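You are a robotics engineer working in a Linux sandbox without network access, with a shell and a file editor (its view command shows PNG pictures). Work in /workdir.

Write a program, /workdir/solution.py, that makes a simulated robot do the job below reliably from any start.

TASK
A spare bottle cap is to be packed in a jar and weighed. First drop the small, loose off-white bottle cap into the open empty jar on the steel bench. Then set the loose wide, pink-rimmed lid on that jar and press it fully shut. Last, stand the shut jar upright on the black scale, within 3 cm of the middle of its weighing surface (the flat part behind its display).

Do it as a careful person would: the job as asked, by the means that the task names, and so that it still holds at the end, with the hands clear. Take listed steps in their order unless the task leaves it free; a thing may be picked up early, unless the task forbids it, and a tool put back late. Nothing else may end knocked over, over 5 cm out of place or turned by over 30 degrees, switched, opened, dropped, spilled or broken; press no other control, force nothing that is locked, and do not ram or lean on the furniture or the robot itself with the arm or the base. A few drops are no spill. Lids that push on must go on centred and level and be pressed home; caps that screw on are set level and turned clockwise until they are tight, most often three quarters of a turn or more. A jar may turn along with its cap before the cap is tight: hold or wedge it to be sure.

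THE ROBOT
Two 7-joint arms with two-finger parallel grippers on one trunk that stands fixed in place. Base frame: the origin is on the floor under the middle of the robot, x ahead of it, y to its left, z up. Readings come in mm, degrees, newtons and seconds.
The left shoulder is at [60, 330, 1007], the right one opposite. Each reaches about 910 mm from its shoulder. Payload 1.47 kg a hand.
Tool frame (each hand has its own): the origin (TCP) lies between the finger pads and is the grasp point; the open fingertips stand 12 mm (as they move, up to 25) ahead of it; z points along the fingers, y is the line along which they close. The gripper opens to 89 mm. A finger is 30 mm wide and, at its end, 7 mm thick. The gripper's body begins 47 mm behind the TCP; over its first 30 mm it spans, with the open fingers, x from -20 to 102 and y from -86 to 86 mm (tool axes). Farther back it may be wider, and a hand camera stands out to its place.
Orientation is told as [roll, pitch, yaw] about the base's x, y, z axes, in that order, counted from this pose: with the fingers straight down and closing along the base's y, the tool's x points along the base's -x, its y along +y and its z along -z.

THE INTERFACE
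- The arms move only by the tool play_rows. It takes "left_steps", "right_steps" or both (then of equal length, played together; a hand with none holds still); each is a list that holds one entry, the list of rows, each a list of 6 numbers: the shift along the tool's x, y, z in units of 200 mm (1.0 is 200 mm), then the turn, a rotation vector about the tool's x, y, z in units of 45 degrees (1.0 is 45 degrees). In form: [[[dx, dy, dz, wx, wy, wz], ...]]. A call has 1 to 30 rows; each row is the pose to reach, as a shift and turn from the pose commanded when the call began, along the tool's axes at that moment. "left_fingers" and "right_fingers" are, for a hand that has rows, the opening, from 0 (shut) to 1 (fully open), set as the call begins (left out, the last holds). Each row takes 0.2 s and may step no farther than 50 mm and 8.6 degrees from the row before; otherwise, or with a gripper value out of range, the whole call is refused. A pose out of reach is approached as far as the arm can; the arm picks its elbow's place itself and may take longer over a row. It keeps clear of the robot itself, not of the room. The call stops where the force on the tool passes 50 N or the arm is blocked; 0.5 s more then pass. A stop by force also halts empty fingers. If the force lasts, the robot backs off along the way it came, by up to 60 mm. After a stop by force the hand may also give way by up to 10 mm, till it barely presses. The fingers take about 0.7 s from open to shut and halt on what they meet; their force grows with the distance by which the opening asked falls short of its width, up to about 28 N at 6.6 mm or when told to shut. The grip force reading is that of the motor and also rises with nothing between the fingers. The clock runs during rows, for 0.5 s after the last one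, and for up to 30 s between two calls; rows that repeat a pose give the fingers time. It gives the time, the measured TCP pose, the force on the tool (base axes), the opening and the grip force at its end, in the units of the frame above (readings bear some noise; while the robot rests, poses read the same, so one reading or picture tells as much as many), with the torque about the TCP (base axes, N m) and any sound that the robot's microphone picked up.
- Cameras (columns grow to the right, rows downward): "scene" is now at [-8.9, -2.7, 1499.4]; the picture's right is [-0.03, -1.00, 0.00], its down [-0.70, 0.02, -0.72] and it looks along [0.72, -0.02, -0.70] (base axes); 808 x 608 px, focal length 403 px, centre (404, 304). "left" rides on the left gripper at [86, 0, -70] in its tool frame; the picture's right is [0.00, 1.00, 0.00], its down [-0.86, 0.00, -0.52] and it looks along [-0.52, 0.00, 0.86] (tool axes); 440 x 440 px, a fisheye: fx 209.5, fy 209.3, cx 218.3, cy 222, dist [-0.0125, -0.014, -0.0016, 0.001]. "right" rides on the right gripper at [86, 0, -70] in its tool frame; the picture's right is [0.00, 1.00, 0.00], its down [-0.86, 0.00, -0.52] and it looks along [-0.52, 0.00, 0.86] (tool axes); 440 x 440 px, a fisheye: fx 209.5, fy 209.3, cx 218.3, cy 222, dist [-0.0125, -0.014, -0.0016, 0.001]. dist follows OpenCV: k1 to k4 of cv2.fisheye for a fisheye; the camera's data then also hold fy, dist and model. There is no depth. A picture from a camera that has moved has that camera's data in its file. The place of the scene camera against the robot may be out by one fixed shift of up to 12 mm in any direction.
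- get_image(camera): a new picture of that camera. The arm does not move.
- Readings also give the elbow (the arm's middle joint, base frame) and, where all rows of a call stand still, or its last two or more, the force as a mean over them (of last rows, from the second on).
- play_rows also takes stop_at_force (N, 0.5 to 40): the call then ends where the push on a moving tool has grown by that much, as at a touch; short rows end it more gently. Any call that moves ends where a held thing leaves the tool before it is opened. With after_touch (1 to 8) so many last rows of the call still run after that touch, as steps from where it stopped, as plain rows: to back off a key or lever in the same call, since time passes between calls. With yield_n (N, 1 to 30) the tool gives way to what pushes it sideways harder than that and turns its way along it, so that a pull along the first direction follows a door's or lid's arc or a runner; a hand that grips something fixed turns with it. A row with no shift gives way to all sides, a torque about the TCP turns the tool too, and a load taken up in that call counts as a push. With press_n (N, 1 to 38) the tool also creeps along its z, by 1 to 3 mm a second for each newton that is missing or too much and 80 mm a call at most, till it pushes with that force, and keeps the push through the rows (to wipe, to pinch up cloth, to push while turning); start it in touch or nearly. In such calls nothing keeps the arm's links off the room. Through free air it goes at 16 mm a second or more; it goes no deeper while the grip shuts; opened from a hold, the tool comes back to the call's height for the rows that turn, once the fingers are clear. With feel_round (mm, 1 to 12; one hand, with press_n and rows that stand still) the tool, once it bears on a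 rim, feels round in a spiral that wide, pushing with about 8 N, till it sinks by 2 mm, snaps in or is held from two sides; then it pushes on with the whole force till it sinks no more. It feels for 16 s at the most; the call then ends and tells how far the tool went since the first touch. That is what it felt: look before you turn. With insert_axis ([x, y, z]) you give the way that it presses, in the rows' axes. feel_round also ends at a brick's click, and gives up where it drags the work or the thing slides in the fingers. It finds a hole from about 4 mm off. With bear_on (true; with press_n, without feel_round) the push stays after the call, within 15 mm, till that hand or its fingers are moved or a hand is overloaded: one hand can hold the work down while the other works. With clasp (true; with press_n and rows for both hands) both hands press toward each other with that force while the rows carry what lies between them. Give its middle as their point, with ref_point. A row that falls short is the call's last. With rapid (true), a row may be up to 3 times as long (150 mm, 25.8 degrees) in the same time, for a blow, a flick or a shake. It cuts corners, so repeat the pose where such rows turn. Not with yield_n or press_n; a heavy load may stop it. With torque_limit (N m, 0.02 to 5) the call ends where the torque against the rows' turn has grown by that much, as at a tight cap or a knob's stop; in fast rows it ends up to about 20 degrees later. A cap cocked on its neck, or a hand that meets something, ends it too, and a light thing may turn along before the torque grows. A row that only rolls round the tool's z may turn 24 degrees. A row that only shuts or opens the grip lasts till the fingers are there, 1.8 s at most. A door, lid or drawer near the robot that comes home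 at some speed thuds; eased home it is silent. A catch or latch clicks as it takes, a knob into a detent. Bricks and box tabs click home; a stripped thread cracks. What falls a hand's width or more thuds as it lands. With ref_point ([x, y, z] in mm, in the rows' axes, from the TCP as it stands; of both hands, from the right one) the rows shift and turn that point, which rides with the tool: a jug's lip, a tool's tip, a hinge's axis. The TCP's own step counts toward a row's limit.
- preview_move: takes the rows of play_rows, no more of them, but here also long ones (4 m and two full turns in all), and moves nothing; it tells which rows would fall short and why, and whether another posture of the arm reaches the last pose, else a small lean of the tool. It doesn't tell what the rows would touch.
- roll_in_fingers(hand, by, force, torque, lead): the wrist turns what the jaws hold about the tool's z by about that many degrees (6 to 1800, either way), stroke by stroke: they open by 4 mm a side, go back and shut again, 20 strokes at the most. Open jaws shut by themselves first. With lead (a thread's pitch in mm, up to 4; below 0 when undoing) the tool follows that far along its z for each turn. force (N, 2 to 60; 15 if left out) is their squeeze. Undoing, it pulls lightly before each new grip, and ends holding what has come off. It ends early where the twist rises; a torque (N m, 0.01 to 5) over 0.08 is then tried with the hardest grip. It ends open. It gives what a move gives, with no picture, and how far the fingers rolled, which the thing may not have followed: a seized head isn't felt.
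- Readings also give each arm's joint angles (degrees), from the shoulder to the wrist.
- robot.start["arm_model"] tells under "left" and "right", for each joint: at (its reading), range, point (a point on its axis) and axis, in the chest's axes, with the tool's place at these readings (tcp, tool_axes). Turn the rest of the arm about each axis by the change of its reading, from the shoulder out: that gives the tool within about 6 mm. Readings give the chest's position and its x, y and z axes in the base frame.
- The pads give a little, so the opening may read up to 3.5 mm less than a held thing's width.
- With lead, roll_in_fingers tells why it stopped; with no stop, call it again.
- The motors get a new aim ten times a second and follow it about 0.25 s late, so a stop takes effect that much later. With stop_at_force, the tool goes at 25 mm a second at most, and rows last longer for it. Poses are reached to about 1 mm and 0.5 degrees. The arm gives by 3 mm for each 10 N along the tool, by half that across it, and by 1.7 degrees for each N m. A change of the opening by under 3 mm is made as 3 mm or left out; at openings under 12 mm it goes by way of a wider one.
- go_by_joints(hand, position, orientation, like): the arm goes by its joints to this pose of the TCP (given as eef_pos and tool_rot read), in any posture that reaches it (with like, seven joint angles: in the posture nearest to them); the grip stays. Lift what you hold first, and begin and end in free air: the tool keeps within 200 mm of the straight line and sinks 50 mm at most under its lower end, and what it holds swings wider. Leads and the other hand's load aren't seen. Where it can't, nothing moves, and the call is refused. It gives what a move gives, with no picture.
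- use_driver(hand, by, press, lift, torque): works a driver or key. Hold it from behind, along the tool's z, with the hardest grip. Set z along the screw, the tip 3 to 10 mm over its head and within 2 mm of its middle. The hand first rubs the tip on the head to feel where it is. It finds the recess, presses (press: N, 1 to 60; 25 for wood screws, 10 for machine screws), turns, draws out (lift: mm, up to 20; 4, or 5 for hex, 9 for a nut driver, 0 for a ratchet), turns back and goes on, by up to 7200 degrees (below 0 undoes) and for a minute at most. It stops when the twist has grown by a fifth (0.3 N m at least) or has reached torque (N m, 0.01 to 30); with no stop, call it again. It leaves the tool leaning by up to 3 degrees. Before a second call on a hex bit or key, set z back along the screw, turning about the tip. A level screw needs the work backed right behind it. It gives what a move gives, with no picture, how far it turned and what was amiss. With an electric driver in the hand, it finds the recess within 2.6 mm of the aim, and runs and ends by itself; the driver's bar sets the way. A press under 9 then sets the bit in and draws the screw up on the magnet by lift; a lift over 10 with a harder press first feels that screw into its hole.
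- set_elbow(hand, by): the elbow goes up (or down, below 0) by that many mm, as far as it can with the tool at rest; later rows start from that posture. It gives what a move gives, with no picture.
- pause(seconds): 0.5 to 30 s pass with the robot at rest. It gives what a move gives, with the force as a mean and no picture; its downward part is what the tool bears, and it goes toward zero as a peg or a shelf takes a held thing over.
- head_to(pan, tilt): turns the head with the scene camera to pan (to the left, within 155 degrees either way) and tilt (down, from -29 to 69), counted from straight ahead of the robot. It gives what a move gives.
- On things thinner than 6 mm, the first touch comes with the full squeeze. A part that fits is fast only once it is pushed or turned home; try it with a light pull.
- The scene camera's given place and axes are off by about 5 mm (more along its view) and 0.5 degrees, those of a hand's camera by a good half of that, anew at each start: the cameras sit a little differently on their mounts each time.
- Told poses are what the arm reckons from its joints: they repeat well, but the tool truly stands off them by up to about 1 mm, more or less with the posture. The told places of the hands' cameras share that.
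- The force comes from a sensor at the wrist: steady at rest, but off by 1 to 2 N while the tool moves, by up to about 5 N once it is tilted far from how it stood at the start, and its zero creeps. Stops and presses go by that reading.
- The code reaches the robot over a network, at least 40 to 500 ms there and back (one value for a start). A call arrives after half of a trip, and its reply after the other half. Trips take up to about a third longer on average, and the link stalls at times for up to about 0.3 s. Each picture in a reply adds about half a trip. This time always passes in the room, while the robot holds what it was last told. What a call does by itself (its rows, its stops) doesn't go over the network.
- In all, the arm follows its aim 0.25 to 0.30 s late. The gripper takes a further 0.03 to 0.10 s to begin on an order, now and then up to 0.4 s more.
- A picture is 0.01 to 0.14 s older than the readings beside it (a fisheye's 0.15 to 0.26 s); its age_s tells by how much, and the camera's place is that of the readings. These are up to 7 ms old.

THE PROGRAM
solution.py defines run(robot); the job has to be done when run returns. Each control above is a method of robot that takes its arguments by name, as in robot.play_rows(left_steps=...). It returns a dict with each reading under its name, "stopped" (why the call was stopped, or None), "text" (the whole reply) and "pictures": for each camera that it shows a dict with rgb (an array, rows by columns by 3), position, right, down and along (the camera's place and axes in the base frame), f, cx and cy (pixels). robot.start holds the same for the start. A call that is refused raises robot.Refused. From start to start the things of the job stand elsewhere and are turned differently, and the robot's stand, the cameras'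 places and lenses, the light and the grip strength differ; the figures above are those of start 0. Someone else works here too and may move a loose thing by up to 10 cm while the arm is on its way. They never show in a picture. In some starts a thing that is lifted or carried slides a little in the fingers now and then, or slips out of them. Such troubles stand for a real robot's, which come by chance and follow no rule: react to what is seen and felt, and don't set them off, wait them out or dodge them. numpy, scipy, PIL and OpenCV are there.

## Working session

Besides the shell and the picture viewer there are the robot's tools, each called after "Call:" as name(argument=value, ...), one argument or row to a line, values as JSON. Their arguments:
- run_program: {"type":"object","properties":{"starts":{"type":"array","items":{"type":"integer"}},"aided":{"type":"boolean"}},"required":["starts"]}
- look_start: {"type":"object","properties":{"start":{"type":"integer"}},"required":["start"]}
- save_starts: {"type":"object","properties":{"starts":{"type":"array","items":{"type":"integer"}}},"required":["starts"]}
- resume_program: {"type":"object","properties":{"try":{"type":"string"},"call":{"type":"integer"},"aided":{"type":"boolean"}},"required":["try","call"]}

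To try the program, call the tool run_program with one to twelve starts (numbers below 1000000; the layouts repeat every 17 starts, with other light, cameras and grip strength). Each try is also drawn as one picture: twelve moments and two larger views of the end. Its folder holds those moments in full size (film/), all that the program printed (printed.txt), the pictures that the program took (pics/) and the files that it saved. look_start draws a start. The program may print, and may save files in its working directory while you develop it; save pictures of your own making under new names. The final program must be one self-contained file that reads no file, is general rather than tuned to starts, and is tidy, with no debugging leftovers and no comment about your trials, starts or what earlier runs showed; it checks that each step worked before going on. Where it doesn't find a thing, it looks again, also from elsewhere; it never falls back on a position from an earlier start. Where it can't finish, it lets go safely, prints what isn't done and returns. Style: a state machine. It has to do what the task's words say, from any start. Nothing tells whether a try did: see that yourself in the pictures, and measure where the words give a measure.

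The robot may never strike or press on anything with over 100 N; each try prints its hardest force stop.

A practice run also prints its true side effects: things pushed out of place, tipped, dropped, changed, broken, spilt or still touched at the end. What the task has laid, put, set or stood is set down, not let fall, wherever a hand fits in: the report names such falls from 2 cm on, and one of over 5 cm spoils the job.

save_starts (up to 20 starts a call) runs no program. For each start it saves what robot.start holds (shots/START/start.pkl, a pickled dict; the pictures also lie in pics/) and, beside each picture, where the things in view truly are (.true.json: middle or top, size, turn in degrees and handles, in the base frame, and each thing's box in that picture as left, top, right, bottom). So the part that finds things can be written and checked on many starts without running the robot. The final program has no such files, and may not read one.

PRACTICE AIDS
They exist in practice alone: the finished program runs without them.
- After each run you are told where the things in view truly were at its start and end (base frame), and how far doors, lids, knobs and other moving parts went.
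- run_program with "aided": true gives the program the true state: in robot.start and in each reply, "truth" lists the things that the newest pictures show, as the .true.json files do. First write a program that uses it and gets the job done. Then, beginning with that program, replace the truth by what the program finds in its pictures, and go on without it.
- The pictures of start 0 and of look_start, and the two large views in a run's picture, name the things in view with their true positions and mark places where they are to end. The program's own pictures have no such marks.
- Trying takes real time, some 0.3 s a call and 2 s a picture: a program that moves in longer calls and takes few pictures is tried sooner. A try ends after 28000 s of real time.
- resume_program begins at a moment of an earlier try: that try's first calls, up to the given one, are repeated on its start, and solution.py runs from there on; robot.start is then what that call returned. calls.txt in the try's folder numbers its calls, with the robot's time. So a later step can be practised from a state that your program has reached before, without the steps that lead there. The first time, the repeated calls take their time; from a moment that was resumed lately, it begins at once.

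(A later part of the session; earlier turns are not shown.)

```bash
cd /workdir/dev; cat p2_vision.py
```

```text
# ---------------------------------------------------------------- seeing

class View:
    """A picture in which places of the base frame can be looked up."""

    def __init__(self, picture, arm=None):
        self.lens = picture
        self.told_eye = np.array(picture["position"], float)
        self.told_axes = np.array([picture[key] for key in ("right", "down", "along")], float).T
        self.correct(arm.mount if arm else np.zeros(6))
        rgb = cv2.GaussianBlur(np.asarray(picture["rgb"], np.float32), (0, 0), 0.6) + 6.0
        red, green, blue = np.moveaxis(np.log(rgb), -1, 0)
        light = np.log(rgb.mean(-1))
        self.channels = {"light": light, "detail": light - cv2.GaussianBlur(light, (0, 0), 3.0),
                         "pink": red - green, "blue": blue - green, "green": green - (red + blue) / 2,
                         "teal": green - red - np.abs(blue - green)}
        if arm:
            height, width = red.shape
            rows, columns = np.mgrid[:height, :width]
            outside = np.hypot(columns - width / 2, rows - height / 2) > width / 2 - 7
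            self.blank(outside | (rows > 0.78 * height))
            for box in finger_boxes(arm.gap):
                self.hide(box_points(box, 20.0) @ arm.axes.T + arm.place, 3)

    def correct(self, mount):
        """Shift and turn the camera, along its own axes, from where it is told to be."""
        self.eye = self.told_eye + self.told_axes @ mount[:3]
        self.axes = self.told_axes @ turn(mount[3:])

    def pixels(self, points):
        """The columns and rows at which points appear."""
        lens = self.lens
        x, y, z = np.moveaxis((points - self.eye) @ self.axes, -1, 0)
        if lens.get("model") == "fisheye":
            across = np.hypot(x, y) + 1e-9
            angle = np.minimum(np.arctan2(across, z), 1.6)
            scale = angle * np.polyval([*lens["dist"][::-1], 1.0], angle * angle) / across
        else:
            scale = 1.0 / np.maximum(z, 1.0)
        return lens["cx"] + lens["f"] * scale * x, lens["cy"] + lens.get("fy", lens["f"]) * scale * y

    def blank(self, mask):
        for channel in self.channels.values():
            channel[mask] = np.nan

    def hide(self, points, margin=0):
        """Leave out of all further searches what a convex body covers."""
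        mask = np.zeros(self.channels["light"].shape, np.uint8)
        hull = cv2.convexHull(np.stack(self.pixels(points), -1).round().astype(np.int32))
        cv2.fillConvexPoly(mask, hull, 1)
        self.blank(cv2.dilate(mask, np.ones((2 * margin + 1,) * 2, np.uint8)) > 0)

    def sample(self, channel, xy, z):
        """A channel at the places xy and heights z; NaN where they are not seen."""
        z = np.broadcast_to(z, xy.shape[:-1])
        columns, rows = self.pixels(np.concatenate([xy, z[..., None]], -1))
        return ndimage.map_coordinates(self.channels[channel], [rows, columns], order=1, cval=np.nan)

    def grain(self, point):
        """How many mm a pixel covers at a point."""
        return np.linalg.norm(point - self.eye) / self.lens["f"]


def share(votes, needed=0.7):
    """The mean along the last axis of the votes that are not NaN; too few count for less."""
    seen = np.sum(~np.isnan(votes), axis=-1)
    return np.nansum(votes, axis=-1) / np.maximum(seen, needed * votes.shape[-1])


def agreement(steps, contrast, needed=0.7):
    """The share of the expected brightness steps that show."""
    return share(np.tanh(steps / contrast), needed)


def edge_share(across, along):
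    """Whether brightness changes across an edge rather than along it, whichever side is brighter."""
    return share((across ** 2 - along ** 2) / (across ** 2 + along ** 2 + 0.02 ** 2))


def all_round(steps):
    """The agreement of rings of steps. A corner matches on most sides, so the worst counts extra."""
    sides = np.stack(steps, -1).reshape(len(steps[0]), 6, -1)
    worst = np.where(np.isnan(sides).mean(-1) > 0.5, 1.0, agreement(sides, 0.15, needed=0.5)).min(-1)
    whole = agreement(np.hstack(steps), 0.15)
    return 0.7 * whole + 0.3 * np.minimum(worst, whole)


def likeness(view, name, places, foot):
    """How well the edges of a round thing, standing at height `foot`, show at each place."""
    places, ways = places[:, None], around(24)
    grain = view.grain(at(places.mean(axis=(0, 1)), foot))
    reach, fine = max(2.0, 1.5 * grain), 1.2 * max(1.0, grain)

    def ring(channel, radius, height, shift=0.0):
        return view.sample(channel, places + radius * ways + shift, foot + height)

    def step(channel, radius, height, by=reach):
        return ring(channel, radius - by, height) - ring(channel, radius + by, height)

    def outline(radius, low, high):
        """The heights at which a ring runs along the thing's outline in the picture."""
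        return np.where(np.sum((view.eye[:2] - places) * ways, -1) > radius, low, high)

    def sharpness(radius, height):
        onward = fine * ways[:, ::-1] * [-1.0, 1.0]
        return edge_share(step("detail", radius, height, fine),
                          ring("detail", radius, height, onward) - ring("detail", radius, height, -onward))

    if name == "lid":
        return all_round([0.6 * step("pink", LID_RADIUS - 0.5, outline(LID_RADIUS, 0.0, LID_HEIGHT - 1.0)),
                          -0.6 * step("pink", LABEL_RADIUS, LABEL_HEIGHT)])
    if name == "cap":
        radius, height = CAP_TOP_RADIUS, CAP_HEIGHT
        steps = [step("light", radius, outline(radius, 0.0, height)), step("light", radius, height),
                 ring("light", 7.0, height) - ring("light", 25.0, 12.0)]
    else:
        radius, height = JAR_RADIUS, JAR_HEIGHT
        rim = ring("light", RIM_RADIUS, height)
        steps = [step("light", RIM_RADIUS - 1.0, outline(radius, 3.0, height)),
                 1.5 * (rim - ring("light", RIM_RADIUS + 1.3 * reach, height)),
                 1.5 * (rim - ring("light", RIM_RADIUS - reach, height))]
    # Seen at a slant, the steel mirrors the light and may be brighter than a white thing on it.
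    return (0.4 * sharpness(radius, height) + 0.3 * sharpness(radius + 0.4, outline(radius, 1.5, height))
            + 0.3 * np.maximum(all_round(steps), 0.0))


def find_round(view, name, places, foot):
    """The best match for a round thing among the places, as (likeness, xy)."""
    scores, peaks = likeness(view, name, places, foot), []
    for _ in range(4):
        if peaks and scores.max() < 0.0:
            break
        peak = places[np.argmax(scores)]
        scores[np.linalg.norm(places - peak, axis=1) < 15.0] = -1.0
        close = grid(peak, 3.0, 0.5)
        sharp = likeness(view, name, close, foot)
        peaks.append((sharp.max(), close[np.argmax(sharp)]))
    return max(peaks, key=lambda peak: peak[0])


def outline_likeness(view, channel, middles, axis, radius, height, reach):
    """How well the outline of a cylinder along any axis shows, round each of the middles."""
    sight = view.eye - middles[:, None]
    across = unit(np.cross(axis, [0.6, 0.64, 0.48]))
    ways = around(24) @ np.array([across, np.cross(axis, across)])
    ends = -np.sign(np.sum(sight * ways, -1) * (sight @ axis))[..., None] * height / 2
    count = 2 * round(2.5 * height / radius)
    flanks = np.resize([1.0, -1.0], (count, 1)) * unit(np.cross(axis, sight))
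    spokes = np.hstack([radius * ways + ends * axis,
                        radius * flanks + np.linspace(-0.35, 0.35, count)[:, None] * height * axis])
    out = unit(np.cross(np.vstack([np.cross(axis, ways), [axis] * count]), sight - spokes))
    out *= np.sign(np.sum(out * spokes, -1, keepdims=True))

    def step(way):
        inner, outer = (middles[:, None] + spokes + by * way for by in (-reach, reach))
        return (view.sample(channel, inner[..., :2], inner[..., 2])
                - view.sample(channel, outer[..., :2], outer[..., 2]))

    if channel == "pink":
        return agreement(step(1.8 * out), 0.25)
    return edge_share(step(out), step(np.cross(out, unit(sight - spokes))))


def find_fallen(views, name, xy, span, bench):
    """The best match over all views for a thing lying anyhow: (likeness, middle, yaw, tilt)."""
    radius, length = SIZES[name]
    grain = max(1.0, np.mean([view.grain(at(xy, bench)) for view in views]))

    def match(places, yaw, tilt, reach):
        axis = tilted_up(yaw, tilt)
        z = bench + radius * np.hypot(*axis[:2]) + length / 2 * abs(axis[2])
        middles = np.c_[places, np.full(len(places), z)]
        scores = np.mean([outline_likeness(view, channel, middles + (foot + (height - length) / 2) * axis,
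                                           axis, size, height, reach * grain)
                          for view in views for channel, size, foot, height in CYLINDERS[name]], axis=0)
        return scores.max(), middles[np.argmax(scores)], yaw, tilt

    def best(matches):
        return max(matches, key=lambda found: found[0])

    places = grid(xy, span, (3.0 if name == "cap" else 4.5) * grain)
    _, middle, yaw, tilt = best(match(places, yaw, tilt, 1.8) for tilt in FALLEN_TILTS[name]
                                for yaw in range(0, 360 if tilt else 1, 18))
    return best(match(grid(middle, 5.0, 1.0), yaw + turned, tilt + more, 1.3)
                for turned in range(-9, 10, 3) for more in range(-6, 7, 3))


def find_scale(view, places, bench, last=None):
    """The black scale, its yaw pointing from the display to the back; or None."""
    top = bench + SCALE_HEIGHT
    usual = np.nanmedian(view.channels["light"])
    face = view.sample("light", places[:, None] + grid((0, 0), 78.0, 19.0), top)
    darkest = np.argsort(-agreement(usual - 0.4 - face, 0.4, needed=0.35))[:500]
    normals = np.repeat(around(4), 8, axis=0)
    rim = (normals + np.tile(np.linspace(-0.75, 0.75, 8), 4)[:, None] * normals[:, ::-1]) * SCALE_HALF

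    def match(middles, yaw):
        sides = heading([yaw, yaw + 90])
        edge, out = middles[:, None] + rim @ sides, normals @ sides
        z = np.where(np.sum((view.eye[:2] - edge) * out, -1) > 0, bench + 3.0, top - 2.0)
        steps = view.sample("light", edge + 5 * out, z) - view.sample("light", edge - 5 * out, z)
        # Both pairs of opposite edges must show, or the place is free to slide.
        pairs = steps.reshape(-1, 2, 2, 8).swapaxes(1, 2).reshape(-1, 2, 16)
        scores = agreement(pairs, 0.6, needed=0.45)
        scores = 0.75 * scores.min(axis=1) + 0.25 * agreement(steps, 0.6, needed=1.0)
        return scores.max(), *middles[np.argmax(scores)], yaw

    yaws = last.yaw + np.arange(-40.0, 41.0, 4.0) if last else np.arange(0.0, 180.0, 4.0)
    _, x, y, yaw = max(match(places[darkest], yaw) for yaw in yaws)
    score, x, y, yaw = max(match(grid((x, y), 9.0, 1.0), yaw + by) for by in range(-4, 5))
    if score < 0.55:
        return None
    if not last:
        ends = [view.sample("light", grid((x, y) - 85.0 * heading(way), 12.0, 3.0), top)
                for way in (yaw, yaw + 180)]
        yaw += 180 * np.argmax([agreement(end - usual + 0.5, 0.5) for end in ends])
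    return Prism(np.array([x, y]), 0.0, bench, top + 2.0, SCALE_HALF, yaw)


def find_tall_things(view, places, bench):
    """What the hands must keep off: two bottles, told by a blue band and a teal cap, and a green box."""
    def colour(channel, xy, z):
        return view.sample(channel, xy, bench + z) - np.nanmedian(view.channels[channel])

    def strongest(channel, middles, z):
        scores = agreement(colour(channel, middles[:, None] + grid((0, 0), 16.0, 6.0), z), 0.8, needed=1.0)
        return scores.max(), places[np.argmax(scores)]

    found = []
    toward = view.eye[:2] - places
    score, xy = strongest("blue", places + 36.0 * toward / np.linalg.norm(toward, axis=1)[:, None], 32.0)
    if score > 0.35:
        found += [Prism(xy, 47.0, bench, bench + 165.0), Prism(xy, 24.0, bench, bench + 218.0)]
    score, xy = strongest("teal", places, 198.0)
    if score > 0.35:
        found.append(Prism(xy, 42.0, bench, bench + 208.0))
    wide = grid(WORK_MIDDLE, 2 * WORK_RADIUS, 10.0)
    box = wide[(colour("green", wide, 10.0) > 0.4) & (colour("green", wide, 170.0) > 0.4)]
    if len(box) > 100:
        low, high = np.percentile(box, [2.0, 98.0], axis=0)
        found.append(Prism((low + high) / 2, 35.0, bench, bench + 185.0, (high - low) / 2))
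    return found


def trace_circle(view, name, disc, window):
    """Rays, in the camera's axes, to the label's edge or the jar's rim near a guessed circle."""
    blur = max(0.35, 0.6 * view.grain(disc.middle))
    skirt = int(30 * blur) + 2
    steps = round(10 * window) + skirt
    radii = disc.radius + np.arange(-steps, steps + 1) / 10.0
    points = disc.middle + (around(72) @ disc.axes[:, :2].T)[:, None] * radii[:, None]
    channel, order, least = ("pink", 1, 0.04) if name == "lid" else ("light", 2, 0.012)
    profiles = view.sample(channel, points[..., :2], points[..., 2])
    response = ndimage.gaussian_filter1d(profiles, 10 * blur, order=order, truncate=3.0)
    response = -response[:, skirt:-skirt] * (-10 * blur) ** order
    whole = ~np.isnan(response).any(axis=1)
    response, points = response[whole], points[whole, skirt:-skirt]
    peak = np.argmax(response, axis=1)
    clear = (peak > 0) & (peak < response.shape[1] - 1) & (response.max(axis=1) > least)
    return (points[np.arange(len(peak)), peak][clear] - view.eye) @ view.axes


def misses(view, rays, disc):
    """By how much each ray passes outside a circle."""
    rays = rays @ view.axes.T @ disc.axes
    eye = (view.eye - disc.middle) @ disc.axes
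    return np.linalg.norm(eye[:2] - rays[:, :2] * eye[2] / rays[:, 2:], axis=1) - disc.radius


def measure_circle(view, name, guess):
    """Fit the lid's label, in any pose, or the jar's level rim. Gives (disc, rays) or None."""
    def circle(change):
        if name == "lid":
            axes = turn([*change[3:], 0.0]) @ guess.axes
            return Disc(guess.middle + change[:3], LABEL_RADIUS, axes)
        return Disc(guess.middle + at(change, 0.0), RIM_RADIUS + change[2], guess.axes)

    def errors(change, rays):
        return np.r_[misses(view, rays, circle(change)), 0.01 * change]

    change = np.zeros(5 if name == "lid" else 3)
    for window in (4.0, 3.0, 2.0, 1.2):
        rays = trace_circle(view, name, circle(change), window)
        if len(rays) < 28:
            return None
        change = optimize.least_squares(errors, change, args=(rays,), loss="cauchy", f_scale=0.3).x
    disc = circle(change)
    on_circle = np.sum(np.abs(misses(view, rays, disc)) < 0.2 + 0.25 * view.grain(disc.middle))
    if on_circle < max(26, 0.65 * len(rays)) or abs(disc.radius - guess.radius) > 3.5:
        return None
    return disc, rays


def fit_mount(studies):
    """How a hand's camera sits on its mount, from labels that it saw from several sides.

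    A study is a label's middle and its sightings, each a view and its rays.
    """
    def errors(unknown):
        mount, shifts = unknown[:6], unknown[6:].reshape(-1, 2)
        found = []
        for (middle, sightings), shift in zip(studies, shifts):
            label = level_disc(middle + at(shift, 0.0), LABEL_RADIUS)
            for view, rays in sightings:
                view.correct(mount)
                found.append(misses(view, rays, label))
        return found

    def costs(unknown):
        # The rays of one picture share their errors, so together they count for only a few.
        weighed = [3.5 * off / np.sqrt(len(off) * (1.0 + np.abs(off) / 0.6)) for off in errors(unknown)]
        return np.concatenate([unknown[:6] / MOUNT_PLAY, *weighed])

    fit = optimize.least_squares(costs, np.zeros(6 + 2 * len(studies))).x
    return fit[:6], float(np.percentile(np.abs(np.concatenate(errors(fit))), 85))


class Bench:
    """What is known of the bench and of the things on it."""

    def __init__(self):
        self.height = BENCH_HEIGHT
        self.things = {}
        self.tall_things = []
        # The lid's label and the jar's rim as (disc, rays), if the last picture gave their measure.
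        self.label = self.rim = None

    def support(self, xy):
        """The height of the surface at a place."""
        on_scale = "scale" in self.things and self.things["scale"].gap_to(xy) <= 0
        return self.height + SCALE_HEIGHT * on_scale

    def note(self, name, xy, foot=None):
        radius, height = SIZES[name]
        foot = self.support(xy) if foot is None else foot
        self.things[name] = Prism(np.array(xy[:2]), radius, foot, foot + height)

    def covered(self):
        """Whether the lid lies on the jar."""
        lid = self.things.get("lid")
        return lid is not None and lid.foot - self.support(lid.xy) > 0.7 * SHUT_FOOT

    def pan(self):
        scale = self.things["scale"]
        return scale.xy + PAN_OFFSET * heading(scale.yaw)

    def obstacles(self, skip=()):
        return self.tall_things + [thing for name, thing in self.things.items() if name not in skip]

    def free_place(self, skip):
        """A place with room all round that both arms reach well, not nearer the edge than the rest."""
        others = self.obstacles(skip)
        spots = grid(EASY_PLACE, 140.0, 10.0)
        spots = spots[spots[:, 0] >= self.things["scale"].xy[0] - 90.0]
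        room = np.min([other.gap_to(spots) for other in others], axis=0)
        return spots[np.argmax(np.minimum(room, 75.0) - 0.2 * np.linalg.norm(spots - EASY_PLACE, axis=1))]

    def area(self, name, span, spacing):
        """The places to search: round a thing's last one, or all that the arms can work on."""
        last = self.things.get(name)
        places = grid(last.xy, span, spacing) if last else grid(WORK_MIDDLE, WORK_RADIUS, spacing)
        return places[(places[:, 0] > WORK_DEPTH[0]) & (places[:, 0] < WORK_DEPTH[1])]

    def search(self, view, name, span, feet):
        """A thing's place, the height that it stands at and whether it showed clearly; or None.

        At its last place, a faint likeness is enough.
        """
        def best(radius, heights, favour):
            places, found = self.area(name, radius, 3.0 if name == "lid" else 2.0), [(-1.0,)]
            for foot in heights:
                in_view = places[~np.isnan(view.sample("light", places, foot + SIZES[name][1]))]
                if len(in_view):
                    score, xy = find_round(view, name, in_view, foot)
                    least = LEAST_LIKENESS[name][int(view.grain(at(xy, foot)) > FINE_GRAIN)]
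                    found.append((score + favour - least, xy, foot, score > least))
            return max(found, key=lambda entry: entry[0])

        found = best(4.0, feet[:1], 0.19) if name in self.things else (-1.0,)
        if found[0] < 0.3:
            found = max(found, best(span, feet, 0.0), key=lambda entry: entry[0])
        return found[1:] if found[0] > 0.0 else None

    def observe_lid(self, view, span):
        last = self.things.get("lid")
        feet = [last.foot if last else self.height]
        if last and view.grain(at(last.xy, last.top)) < FINE_GRAIN:
            feet += [foot for foot in (self.height, self.height + SEATED_FOOT)
                     if abs(foot - last.foot) > 10.0]
        found = self.search(view, "lid", span, feet)
        if not found:
            return False
        xy, foot, _ = found
        guess = level_disc(at(xy, foot + LABEL_HEIGHT), LABEL_RADIUS)
        if view.grain(guess.middle) < FINE_GRAIN:
            self.label = measure_circle(view, "lid", guess)
        if self.label:
            xy, foot = self.label[0].middle[:2], self.label[0].middle[2] - LABEL_HEIGHT
        self.note("lid", xy, foot)
        view.hide(Prism(xy, LABEL_RADIUS, foot + LABEL_HEIGHT, foot + LID_HEIGHT).corners())
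        return True

    def observe_jar(self, view, span):
        found = self.search(view, "jar", span, [self.height])
        if not found:
            return False
        xy, foot, clear = found
        rim = level_disc(at(xy, foot + JAR_HEIGHT), RIM_RADIUS)
        if view.grain(rim.middle) < FINE_GRAIN:
            self.rim = measure_circle(view, "jar", rim)
        if self.rim:
            rim = self.rim[0]
        elif not clear:
            return False
        # The far wall's lit inside draws the bright line a little toward the camera.
        away = rim.middle[:2] - view.eye[:2]
        self.note("jar", rim.middle[:2] + 0.5 * away / max(np.linalg.norm(away), 1.0), self.height)
        return True

    def observe(self, view, names, span=MOVED_BY):
        """Note where the named things are in a picture. Gives the names of those seen."""
        seen, self.label, self.rim = set(), None, None
        if "lid" in names and self.observe_lid(view, span):
            seen.add("lid")
        if "jar" in names and not self.covered() and self.observe_jar(view, span):
            seen.add("jar")
        for name in seen:
            view.hide(self.things[name].corners(), 1)
        if "scale" in names:
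            last = self.things.get("scale")
            scale = find_scale(view, self.area("scale", span, 5.0), self.height, last)
            if scale:
                self.things["scale"] = scale
                seen.add("scale")
        if "cap" in names:
            found = self.search(view, "cap", span, [self.height])
            if found:
                self.note("cap", *found[:2])
                seen.add("cap")
        return seen
```

```bash
cd /workdir/dev; cat p3_motion.py
```

```text
# ---------------------------------------------------------------- moving

@dataclass
class Load:
    """A round thing in the fingers."""
    name: str
    foot: np.ndarray        # the middle of its underside, in the tool's frame
    lean: float             # the hand's lean at which it is level
    origin: np.ndarray      # where its underside was when it was taken

    def axes(self):
        """Its own axes, z upward, in the tool's frame."""
        return tool_axes(0.0, self.lean).T

    def points(self):
        radius, height = SIZES[self.name]
        return self.foot + Prism(np.zeros(2), radius, 0.0, height).corners() @ self.axes().T


class Arm:
    """One arm, moved in the base frame."""

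    def __init__(self, robot, hand):
        self.robot, self.hand = robot, hand
        self.side = 1.0 if hand == "left" else -1.0
        self.load = None
        self.parked = False
        self.failures = 0           # how often its work has gone wrong
        self.snapped = False        # whether a snap has been heard since this was last cleared
        self.mount = np.zeros(6)    # the camera's shift and turn on its mount
        self.studies = []           # the sightings that the mount was worked out from
        self.read(robot.start)
        self.aim, self.aim_axes = self.place, self.axes

    def read(self, reply):
        self.place = np.array(reply[self.hand + "_eef_pos"], float)
        angles = reply[self.hand + "_tool_rot"]
        self.axes = Rotation.from_euler("xyz", angles, degrees=True).as_matrix() @ FINGERS_DOWN
        self.gap = float(reply[self.hand + "_finger_gap"])
        self.force = np.array(reply[self.hand + "_force"], float)
        self.stopped = reply.get("stopped")
        self.snapped = self.snapped or "snap" in str(reply.get("heard"))

    def bearing(self, xy):
        way = np.asarray(xy)[:2] - SHOULDERS[self.hand][:2]
        return np.degrees(np.arctan2(way[1], way[0]))

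    def reaches(self, place, axes, spare=0.0):
        flange = place - 247.0 * axes[:, 2] - SHOULDERS[self.hand]
        along = flange @ axes[:, 2]
        across = np.linalg.norm(flange - along * axes[:, 2])
        return np.hypot(along, across - 76.0) + spare <= ARM_SPAN

    def outline(self, gap):
        """Points on the hand and on its load, in the tool's frame."""
        points = [box_points(box, 25.0) for box in HAND_BOXES + finger_boxes(gap)]
        return np.vstack(points + ([self.load.points()] if self.load else []))

    def view(self):
        return View(self.robot.get_image(camera=self.hand)["pictures"][self.hand], self)

    def play(self, poses, gap=None, **options):
        """Send poses as rows. True if they were all played."""
        for first in range(0, len(poses), 30):
            chunk = poses[first:first + 30]
            rows = [np.r_[self.aim_axes.T @ (place - self.aim) / 200.0,
                          turn_between(self.aim_axes, axes) / 45.0].tolist()
                    for place, axes in chunk]
            order = {self.hand + "_steps": [rows]}
            if gap is not None:
                order[self.hand + "_fingers"] = float(np.clip(gap / OPEN_GAP, 0, 1))
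            self.read(self.robot.play_rows(**order, **options))
            self.parked = False
            # The commanded pose is not told: it lies between the last row and the reading.
            place, axes = chunk[-1]
            trust = 1.0 if self.stopped or np.linalg.norm(self.place - place) > 2.0 else 0.3
            self.aim = place + trust * (self.place - place)
            self.aim_axes = axes @ turn(trust * turn_between(axes, self.axes))
            if self.load and self.gap < 2 * SIZES[self.load.name][0] - 12.0:
                raise Lost(self.load.name, "slipped out of the fingers")
            if self.stopped:
                return False
        return True

    def rows_through(self, poses, step):
        """Evenly spaced poses from the commanded one through the given ones."""
        poses = [(self.aim, self.aim_axes)] + list(poses)
        turns = [turn_between(a[1], b[1]) for a, b in zip(poses, poses[1:])]
        lengths = [max(np.linalg.norm(b[0] - a[0]) / step, np.linalg.norm(w) / 7.0, 1e-6)
                   for a, b, w in zip(poses, poses[1:], turns)]
        marks = np.r_[0, np.cumsum(lengths)]
        rows = []
        for mark in np.linspace(0, marks[-1], int(np.ceil(marks[-1])) + 1)[1:]:
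            i = min(np.searchsorted(marks, mark), len(lengths)) - 1
            share = (mark - marks[i]) / lengths[i]
            rows.append((poses[i][0] + share * (poses[i + 1][0] - poses[i][0]),
                         poses[i][1] @ turn(share * turns[i])))
        return rows

    def follow(self, poses, step=30.0, gap=None):
        """Go through free air, and make sure that the hand arrived."""
        rows = self.rows_through(poses, step)
        played = self.play(rows + rows[-1:], gap)
        if not played or np.linalg.norm(self.place - poses[-1][0]) > 8.0:
            raise Trouble(f"the {self.hand} hand did not get where it was sent")

    def move(self, place, axes=None, step=20.0, gap=None):
        self.follow([(place, self.aim_axes if axes is None else axes)], step, gap)

    def rise(self, by, step=15.0):
        self.move(self.aim + by * UP, step=step)

    def settle(self, place, axes, tolerance=0.4):
        """Move, then take out what the reading shows to be left over."""
        self.move(place, axes)
        for _ in range(2):
            if distance(self.place, place) <= tolerance:
                break
            self.aim, self.aim_axes = self.place, self.axes
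            self.move(place, axes)

    def lower(self, z, force=3.0, step=2.0):
        """Go straight down to the height z. True if the hand met something first."""
        rows = self.rows_through([(at(self.aim, z), self.aim_axes)], step)
        return not self.play(rows, stop_at_force=force)

    def set_gap(self, gap):
        if gap > self.gap:
            self.load = None
        self.play([(self.aim, self.aim_axes)], gap)

    def grip(self, name, foot, lean):
        """Shut the fingers on a thing and check its width."""
        self.set_gap(0.0)
        if abs(self.gap - 2 * SIZES[name][0]) > (10.0 if name == "cap" else 4.0):
            raise Lost(name, "was not between the fingers")
        self.load = Load(name, self.axes.T @ (foot - self.place), lean, foot)

    def weight(self):
        """The downward force on the hand at rest; only its changes tell."""
        self.read(self.robot.pause(seconds=1.5))
        return -self.force[2]

    def foot(self):
        return self.place + self.axes @ self.load.foot

    def tips(self):
        return self.place[2] - tip_depth(self.axes, self.gap)

    def watch_load(self, view):
        """Measure, by the lid's label, how the load sits in the fingers; it may have slid down."""
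        load = self.load
        rise = LABEL_HEIGHT + (SHUT_FOOT if load.name == "shut jar" else 0.0)
        axes = self.axes @ load.axes()
        middle = self.foot() + rise * axes[:, 2]
        measured = measure_circle(view, "lid", Disc(middle, LABEL_RADIUS, axes))
        if not measured:
            matches = [(*find_round(view, "lid", grid(middle, 16.0, 2.0), z - LABEL_HEIGHT), z)
                       for z in middle[2] - np.arange(0.0, 20.0, 6.0)]
            _, xy, z = max(matches, key=lambda match: match[0])
            measured = measure_circle(view, "lid", Disc(at(xy, z), LABEL_RADIUS, axes))
        if measured:
            label = measured[0]
            up = self.axes.T @ label.axes[:, 2]
            lean = np.degrees(np.arctan2(-up[0], -up[2]))
            load.lean = lean if abs(lean - load.lean) > 1.2 else load.lean
            load.foot = self.axes.T @ (label.middle - self.place) - rise * load.axes()[:, 2]

    def facing(self, xy, swing, lean):
        """The hand's axes at a place, swung outward from the line to the shoulder."""
        return tool_axes(self.bearing(xy) + self.side * swing, lean)

    def gate(self, y):
        """A pose in front of the bench, above all that stands on it."""
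        place = np.array([420.0, y, 1140.0])
        return place, self.facing(place, 30.0, 0.0)

    def park(self):
        """Fold the arm beside the robot, out of the head camera's way."""
        if self.parked:
            return
        place, axes = np.array([330.0, self.side * 400.0, 1200.0]), tool_axes(self.side * 40.0)
        angles = Rotation.from_matrix(axes @ FINGERS_DOWN).as_euler("xyz", degrees=True)
        if self.place[2] < 1150.0 or self.place[0] > 400.0:
            self.move(place, axes, step=40.0)
        try:
            self.read(self.robot.go_by_joints(
                hand=self.hand, position=place.tolist(), orientation=angles.tolist(),
                like=[-14.0, -30.0, 0.0, 100.0, 0.0, 110.0, -150.0]))
            self.aim, self.aim_axes = self.place, self.axes
        except self.robot.Refused:
            self.move(place, axes, step=40.0)
        self.parked = True


def lowest_height(xy, axes, outline, obstacles, margin):
    """The lowest TCP height at xy that keeps the outline clear of the obstacles."""
    points = outline @ axes.T + at(xy, 0.0)
    height = -np.inf
    for obstacle in obstacles:
        near = obstacle.gap_to(points) < margin
        if near.any():
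            height = max(height, obstacle.top + min(margin, 8.0) - points[near, 2].min())
    return height


def room_at(place, axes, outline, obstacles):
    """Roughly how much room the outline has to its sides in this pose."""
    for margin in (35.0, 25.0, 17.0, 11.0, 6.0, 3.0):
        if lowest_height(place, axes, outline, obstacles, margin) <= place[2]:
            return margin
    return 0.0


def plan_route(arm, goal, goal_axes, cruise, outline, obstacles):
    """Poses to the goal that keep to the cruising height and climb only where they must."""
    start, start_axes = arm.aim, arm.aim_axes
    way = goal[:2] - start[:2]
    whole_turn = turn_between(start_axes, goal_axes)
    shares = np.linspace(0, 1, int(max(np.hypot(*way) / 12.0, np.linalg.norm(whole_turn) / 10.0)) + 2)
    all_axes = [start_axes @ turn(share * whole_turn) for share in shares]
    routes, sag = [], SLIDE_ROOM if arm.load else 0.0
    # An empty hand may go round the front of things; a load stays away from the bench's edge.
    for bend in (0.0, 0.2, 0.4) if arm.load else (0.0, -0.25, -0.5):
        track = start[:2] + np.outer(shares, way)
        track[:, 0] += bend * min(abs(way[1]), 260.0) * np.sin(np.pi * shares)
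        run = np.r_[0, np.cumsum(np.linalg.norm(np.diff(track, axis=0), axis=1))]
        needed = np.array([max(cruise, lowest_height(xy, axes, outline, obstacles, 12.0) + sag)
                           for xy, axes in zip(track, all_axes)])
        cost = run[-1] * (1.0 + np.mean(needed - cruise) / 10.0)
        needed[0], needed[-1] = start[2], goal[2]
        slope = 2.5 if arm.load else 0.7
        heights = (needed[None, :] - slope * np.abs(run[:, None] - run[None, :])).max(axis=1)
        poses = [(at(xy, z), axes) for xy, z, axes in zip(track, heights, all_axes)]
        if all(arm.reaches(*pose, spare=-25.0) for pose in poses):
            routes.append((cost + 200.0 * sum(not arm.reaches(*pose) for pose in poses), poses))
    if not routes:
        raise NoRoom(f"the {arm.hand} hand has no free way")
    return min(routes, key=lambda route: route[0])[1] + [(goal, goal_axes)]
```

```bash
cd /workdir/dev; sed -n 1,370p p4_job.py
```

```text
# ---------------------------------------------------------------- handling things

class Worker:
    """Looks for things, takes them and sets them down, with one arm at a time."""

    def __init__(self, robot):
        self.robot = robot
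        self.arms = [Arm(robot, "right"), Arm(robot, "left")]
        self.arm = None
        self.bench = Bench()
        self.head_error = None      # the head camera's offset, found with a hand's camera

    # Getting about.

    def lean_needed(self, arm, stops):
        """The least lean at which an arm reaches all stops, each (xy, height over the bench)."""
        for lean in LEANS:
            if all(arm.reaches(at(xy, self.bench.height + height), arm.facing(xy, SWINGS[0], lean), 5.0)
                   for xy, height in stops):
                return lean
        return np.inf

    def best_arm(self, stops):
        """The arm to use, and the lean that it needs. One that is at work and can reach stays."""
        def effort(pair):
            arm, lean = pair
            at_work = arm is self.arm and lean <= MOST_LEAN["lid"]
            return lean - 20.0 * at_work - 4.0 * bool(arm.studies) + 8.0 * max(arm.failures - 1, 0)

        return min(((arm, self.lean_needed(arm, stops)) for arm in self.arms), key=effort)

    def enter(self, arm, y):
        """Bring an arm to the bench, and the other one out of its way."""
        if arm is not self.arm:
            self.leave()
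            self.arm = arm
            arm.move(*arm.gate(y), step=40.0, gap=OPEN_GAP)

    def leave(self):
        if self.arm:
            self.go(*self.arm.gate(self.arm.place[1]))
            self.arm = None
        for arm in self.arms:
            arm.park()

    def go(self, goal, axes, gap=None):
        """Move round or over all that stands in the way, with a load as low as may be."""
        arm = self.arm
        cruise = min(arm.aim[2], goal[2])
        if not arm.load and distance(arm.aim, goal) > 30.0:
            cruise = max(cruise, self.bench.height + 90.0)
        outline = arm.outline(max(arm.gap, gap or 0.0))
        route = plan_route(arm, goal, axes, cruise, outline, self.bench.obstacles())
        arm.follow(route, 20.0 if arm.load else 30.0, gap)

    def roomiest(self, xy, place_for, gap, leans, skip):
        """The hand's axes and lean that leave it most room at the place that `place_for` gives."""
        arm, options = self.arm, []
        outline, obstacles = arm.outline(gap), self.bench.obstacles(skip)
        for lean in leans:
            for swing in SWINGS:
                axes = arm.facing(xy, swing, lean)
                place = place_for(axes)
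                if arm.reaches(place, axes) and arm.reaches(place + 25.0 * UP, axes):
                    room = room_at(place, axes, outline, obstacles)
                    options.append((room - 0.3 * lean - 0.01 * swing, room, axes, lean))
        _, room, axes, lean = max(options, key=lambda option: option[0], default=(0, 0, 0, 0))
        if not room:
            raise NoRoom(f"the {arm.hand} hand has no room to work there")
        return axes, lean

    # Looking.

    def look(self):
        """Take a picture with the working hand. Gives the view and the names of the things seen."""
        arm = self.arm
        view = arm.view()
        if arm.load:
            if arm.load.name in ("lid", "shut jar"):
                arm.watch_load(view)
            view.hide(arm.load.points() @ arm.axes.T + arm.place, 3)
        names = set(self.bench.things)
        if not (self.bench.covered() or arm.load and arm.load.name == "shut jar"):
            names.discard("scale")
        return view, self.bench.observe(view, names)

    def look_from(self, xy, shift, height, swing):
        """Look with the empty hand from above xy, shifted ahead and outward. As `look` gives."""
        arm = self.arm
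        outline, obstacles = arm.outline(OPEN_GAP), self.bench.obstacles()
        for lean in LEANS:
            axes = arm.facing(xy, swing, lean)
            yaw = arm.bearing(xy) + arm.side * swing
            spot = xy + np.array(shift) @ heading([yaw, yaw + arm.side * 90.0])
            place = at(spot, max(height, lowest_height(spot, axes, outline, obstacles, 20.0)))
            if arm.reaches(place, axes):
                self.go(place, axes, OPEN_GAP)
                return self.look()
        return None, set()

    def find(self, name):
        """Look at a thing; where it is not seen, look from other sides."""
        view, seen = self.look()
        for shift, swing in (((-60.0, 0.0), 20.0), ((-20.0, -70.0), 50.0), ((-20.0, 70.0), 20.0)):
            if name not in seen:
                xy = self.bench.things[name].xy
                view, seen = self.look_from(xy, shift, self.bench.height + 150.0, swing)
        if name not in seen:
            raise Lost(name, "was not found near its last place")
        return view

    def overviews(self):
        """Pictures of the whole bench: from the head, then from the hands."""
        for pan, tilt in ((-3.0, 45.0), (-12.0, 50.0)):
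            self.leave()
            self.robot.head_to(pan=pan, tilt=tilt)
            view = View(self.robot.get_image(camera="scene")["pictures"]["scene"])
            if self.head_error is not None:
                view.eye -= at(self.head_error, 0.0)
            yield view
        for arm, y in ((self.arms[0], -230.0), (self.arms[0], -60.0), (self.arms[1], 110.0)):
            self.enter(arm, y)
            place, _ = arm.gate(y)
            arm.move(place, arm.facing(place, 20.0, 15.0), step=40.0)
            yield arm.view()

    def study(self, view, sightings):
        """Keep the label, if the last picture had it level, for working out the camera's mount."""
        if self.bench.label and self.bench.label[0].tilt() < 3.0:
            sightings.append((view, self.bench.label[1]))

    def refit(self, sightings):
        """Work out the camera's mount anew. False if the new sightings do not agree."""
        arm, lid = self.arm, self.bench.things["lid"]
        rise = self.bench.support(lid.xy) - self.bench.height + LABEL_HEIGHT
        studies = arm.studies + [(at(lid.xy, rise + SHUT_FOOT * self.bench.covered()), sightings)]
        mount, error = fit_mount([(middle + self.bench.height * UP, seen) for middle, seen in studies])
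        if error > 0.8:
            return False
        arm.mount, arm.studies = mount, studies
        return True

    def calibrate(self):
        """Find how the hand's camera truly sits, by looking at the lid from several sides."""
        things = self.bench.things
        before = {name: thing.xy for name, thing in things.items()}
        for _ in range(3):
            self.look_from(things["lid"].xy, (-25.0, 0.0), things["lid"].foot + 115.0, 20.0)
            sightings = []
            self.study(self.find("lid"), sightings)
            for shift, height, swing in (((0.0, 70.0), 75.0, 20.0), ((0.0, 0.0), 45.0, 20.0),
                                         ((0.0, 0.0), 55.0, 85.0), ((-25.0, -60.0), 85.0, 60.0)):
                view, seen = self.look_from(things["lid"].xy, shift, things["lid"].foot + height, swing)
                if "lid" in seen:
                    self.study(view, sightings)
            if len(sightings) >= 3 and self.refit(sightings):
                break
        else:
            raise Trouble(f"the {self.arm.hand} camera's pictures of the lid do not agree")
        self.look_from(things["lid"].xy, (-25.0, 0.0), things["lid"].foot + 115.0, 20.0)
        if self.head_error is None:
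            shifts = [before[name] - things[name].xy for name in before if name != "scale"]
            self.head_error = np.clip(np.median(shifts, axis=0), -25.0, 25.0)
            for prism in self.bench.tall_things + [things["scale"]]:
                prism.xy = prism.xy - self.head_error

    def take_arm(self, stops):
        """Bring in the arm that suits the stops. Gives the lean that it needs."""
        arm, lean = self.best_arm(stops)
        if lean > LEANS[-1]:
            raise Trouble("the things are out of reach")
        self.enter(arm, stops[0][0][1])
        if not arm.studies:
            self.calibrate()
        return lean

    # Taking and setting down.

    def hover_over(self, name, tips, gap, lean, skip, sightings=None):
        """Hold the open hand just over a thing, following it where it has been moved.

        Gives the axes and the lean for a grip with the tips that far above the thing's foot.
        """
        clearance, width = 65.0, 2 * SIZES[name][0]
        leans = [more for more in LEANS if lean <= more <= max(lean, MOST_LEAN[name])]
        for _ in range(7):
            thing = self.bench.things[name]

            def grip(axes):
                return grip_place(thing.xy, thing.foot + tips, axes, width, max(3.0, -tips + 4.0))

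            axes, lean = self.roomiest(thing.xy, grip, gap, leans, skip)
            goal = at(grip(axes), thing.top + clearance + tip_depth(axes, gap))
            while not self.arm.reaches(goal, axes) and goal[2] > thing.top + 45.0:
                goal[2] -= 5.0
            self.go(goal, axes, gap)
            view = self.find(name)
            off = distance(thing.xy, self.bench.things[name].xy)
            stayed = distance(self.arm.place, goal) < 5.0
            if sightings is not None:
                if off > 2.0:
                    sightings.clear()
                self.study(view, sightings)
            if clearance < 20.0 and off < 3.0 and stayed:
                return axes, lean
            clearance = 14.0 if off < 25.0 and stayed else 65.0
        raise Lost(name, "is not seen in one steady place")

    def descend(self, place):
        """Lower the open fingers round a thing."""
        self.arm.move(at(place, self.arm.aim[2]))
        for _ in range(2):
            if not self.arm.lower(place[2], step=4.0):
                return
        raise Trouble("the fingers met something on their way down")

    def lift(self, name, foot, lean, parts):
        """Grip a thing, lift it just clear and check that it came along."""
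        self.arm.grip(name, foot, lean)
        for part in parts:
            self.bench.things.pop(part, None)
        self.arm.rise(14.0)
        self.look()

    def carry(self, foot, axes):
        """Bring the load's underside to a place."""
        self.go(foot - axes @ self.arm.load.foot, axes)

    def placing_axes(self, foot, skip):
        """The hand's axes for holding the load level at a place, with room to let go."""
        arm = self.arm
        opening = min(arm.gap + 16.0, OPEN_GAP)
        return self.roomiest(foot, lambda axes: foot - axes @ arm.load.foot, opening,
                             [arm.load.lean], skip)[0]

    def note_load(self):
        """Enter the load among the things on the bench, under the hand."""
        name, foot = self.arm.load.name, self.arm.foot()
        self.bench.note("jar" if name == "shut jar" else name, foot)
        if name == "shut jar":
            self.bench.note("lid", foot, self.bench.support(foot) + SHUT_FOOT)

    def set_down(self, surface):
        """Lower the load till it stands, let go and lift the hand clear."""
        arm = self.arm
        for force in (2.0, 4.0):
            lowest = min(arm.foot()[2] + 6.0, arm.tips()) - surface
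            touched = arm.lower(arm.place[2] - lowest, force, step=1.0)
            if arm.load.name in ("lid", "shut jar"):
                arm.watch_load(arm.view())
            if touched and arm.foot()[2] < surface + 3.0:
                break
        stands = touched and abs(arm.foot()[2] - surface) < 6.0
        name, top = arm.load.name, surface + SIZES[arm.load.name][1]
        self.note_load()
        if name == "lid":
            self.bench.note(name, arm.foot(), surface)
        arm.set_gap(min(arm.gap + 18.0, OPEN_GAP))
        arm.rise(max(top + 20.0 - arm.tips(), 20.0))
        return stands


# ---------------------------------------------------------------- the job

class State(Enum):
    SURVEY = auto()
    MOVE_JAR = auto()
    FETCH_CAP = auto()
    DROP_CAP = auto()
    CHECK_CAP = auto()
    FETCH_LID = auto()
    SEAT_LID = auto()
    PRESS_LID = auto()
    FETCH_JAR = auto()
    SET_JAR = auto()
    CHECK_JAR = auto()
    RECOVER = auto()
    FIND_FALLEN = auto()
    TAKE_FALLEN_CAP = auto()
    SET_UPRIGHT = auto()
    DONE = auto()


class Job(Worker):
    """The state machine: each state is a method that gives the next state."""

    def __init__(self, robot):
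        super().__init__(robot)
        self.cap_lifted = self.packed = self.shut = False
        self.trouble = None         # what went wrong last
        self.fallen = None          # the name, middle, yaw and tilt of a thing that has fallen
        self.search_span = MOVED_BY

    def run(self):
        state, visits = State.SURVEY, Counter()
        while state is not State.DONE:
            visits[state] += 1
            if visits[state] > (20 if state in (State.SURVEY, State.RECOVER) else 7):
                break
            try:
                state = getattr(self, state.name.lower())()
            except (Trouble, self.robot.Refused) as trouble:
                print(f"{state.name}: {trouble}")
                self.trouble, state = trouble, State.RECOVER
        self.finish(state is State.DONE)

    def finish(self, done):
        for step in (self.let_go, self.leave):
            try:
                step()
            except (Trouble, self.robot.Refused) as trouble:
                print(f"While clearing the hands: {trouble}")
        steps = (("dropping the cap into the jar", self.packed), ("pressing the lid shut", self.shut),
                 ("standing the jar on the scale", done))
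        left = [step for step, finished in steps if not finished]
        print("Not done: " + "; ".join(left) if left else "The shut jar stands on the scale.")

    def off_pan(self):
        return distance(self.bench.things["lid"].xy, self.bench.pan())

    def survey(self):
        """Find everything from afar and choose the next step."""
        bench = self.bench
        wanted = {"lid", "scale"} | (set() if bench.covered() else {"jar"})
        wanted |= set() if self.packed else {"cap"}
        missing = set(wanted)
        for view in self.overviews():
            if not bench.tall_things:
                bench.tall_things = find_tall_things(view, bench.area(None, 0.0, 4.0), bench.height)
            missing -= bench.observe(view, wanted if self.arm is None else missing, 2 * MOVED_BY)
            if not missing - ({"cap"} if self.cap_lifted else set()):
                break
        if not wanted - {"cap"} <= set(bench.things) or "cap" in missing and not self.cap_lifted:
            raise Trouble("not found: " + ", ".join(sorted(missing)))
        if not self.packed:
            return State.CHECK_CAP if "cap" in missing else State.FETCH_CAP
        if not self.shut:
            return State.PRESS_LID if bench.covered() else State.FETCH_LID
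        return State.DONE if not missing and self.off_pan() < 20.0 else State.FETCH_JAR

    def move_jar(self):
        """Set the jar where both arms reach it well."""
        bench, covered = self.bench, self.bench.covered()
        name, seen = ("shut jar", "lid") if covered else ("jar", "jar")
        xy = bench.things[seen].xy
        spot = bench.free_place(("jar", seen))
        lean = self.take_arm([(xy, 95.0), (spot, 95.0)])
        self.take_jar(name, seen, lean)
        foot = at(spot, bench.height + 8.0)
        self.carry(foot, self.placing_axes(foot, ()))
        self.set_down(bench.height)
        return State.SURVEY

    def take_jar(self, name, seen, lean):
        bench = self.bench
        tips = JAR_GRIP - (SHUT_FOOT if seen == "lid" else 0.0)
        axes, lean = self.hover_over(seen, tips, OPEN_GAP, lean, ("jar", seen))
        xy, foot = bench.things[seen].xy, bench.things[seen].foot + tips - JAR_GRIP
        self.descend(grip_place(xy, foot + JAR_GRIP, axes, 2 * SIZES[name][0], 20.0))
        self.lift(name, at(xy, foot), lean, ("jar", seen))

    def sight_jar(self, foot, aside):
        """With a load in the hand, measure the jar's rim from beside it. Gives the hand's axes."""
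        arm, bench, good = self.arm, self.bench, True
        for attempt in range(6):
            jar = bench.things["jar"].xy
            axes = self.placing_axes(at(jar, bench.height + foot - 12.0), ("jar",))
            spots = [at(jar + side * aside * axes[:2, 1], bench.height + foot) for side in (-1, 1)]
```

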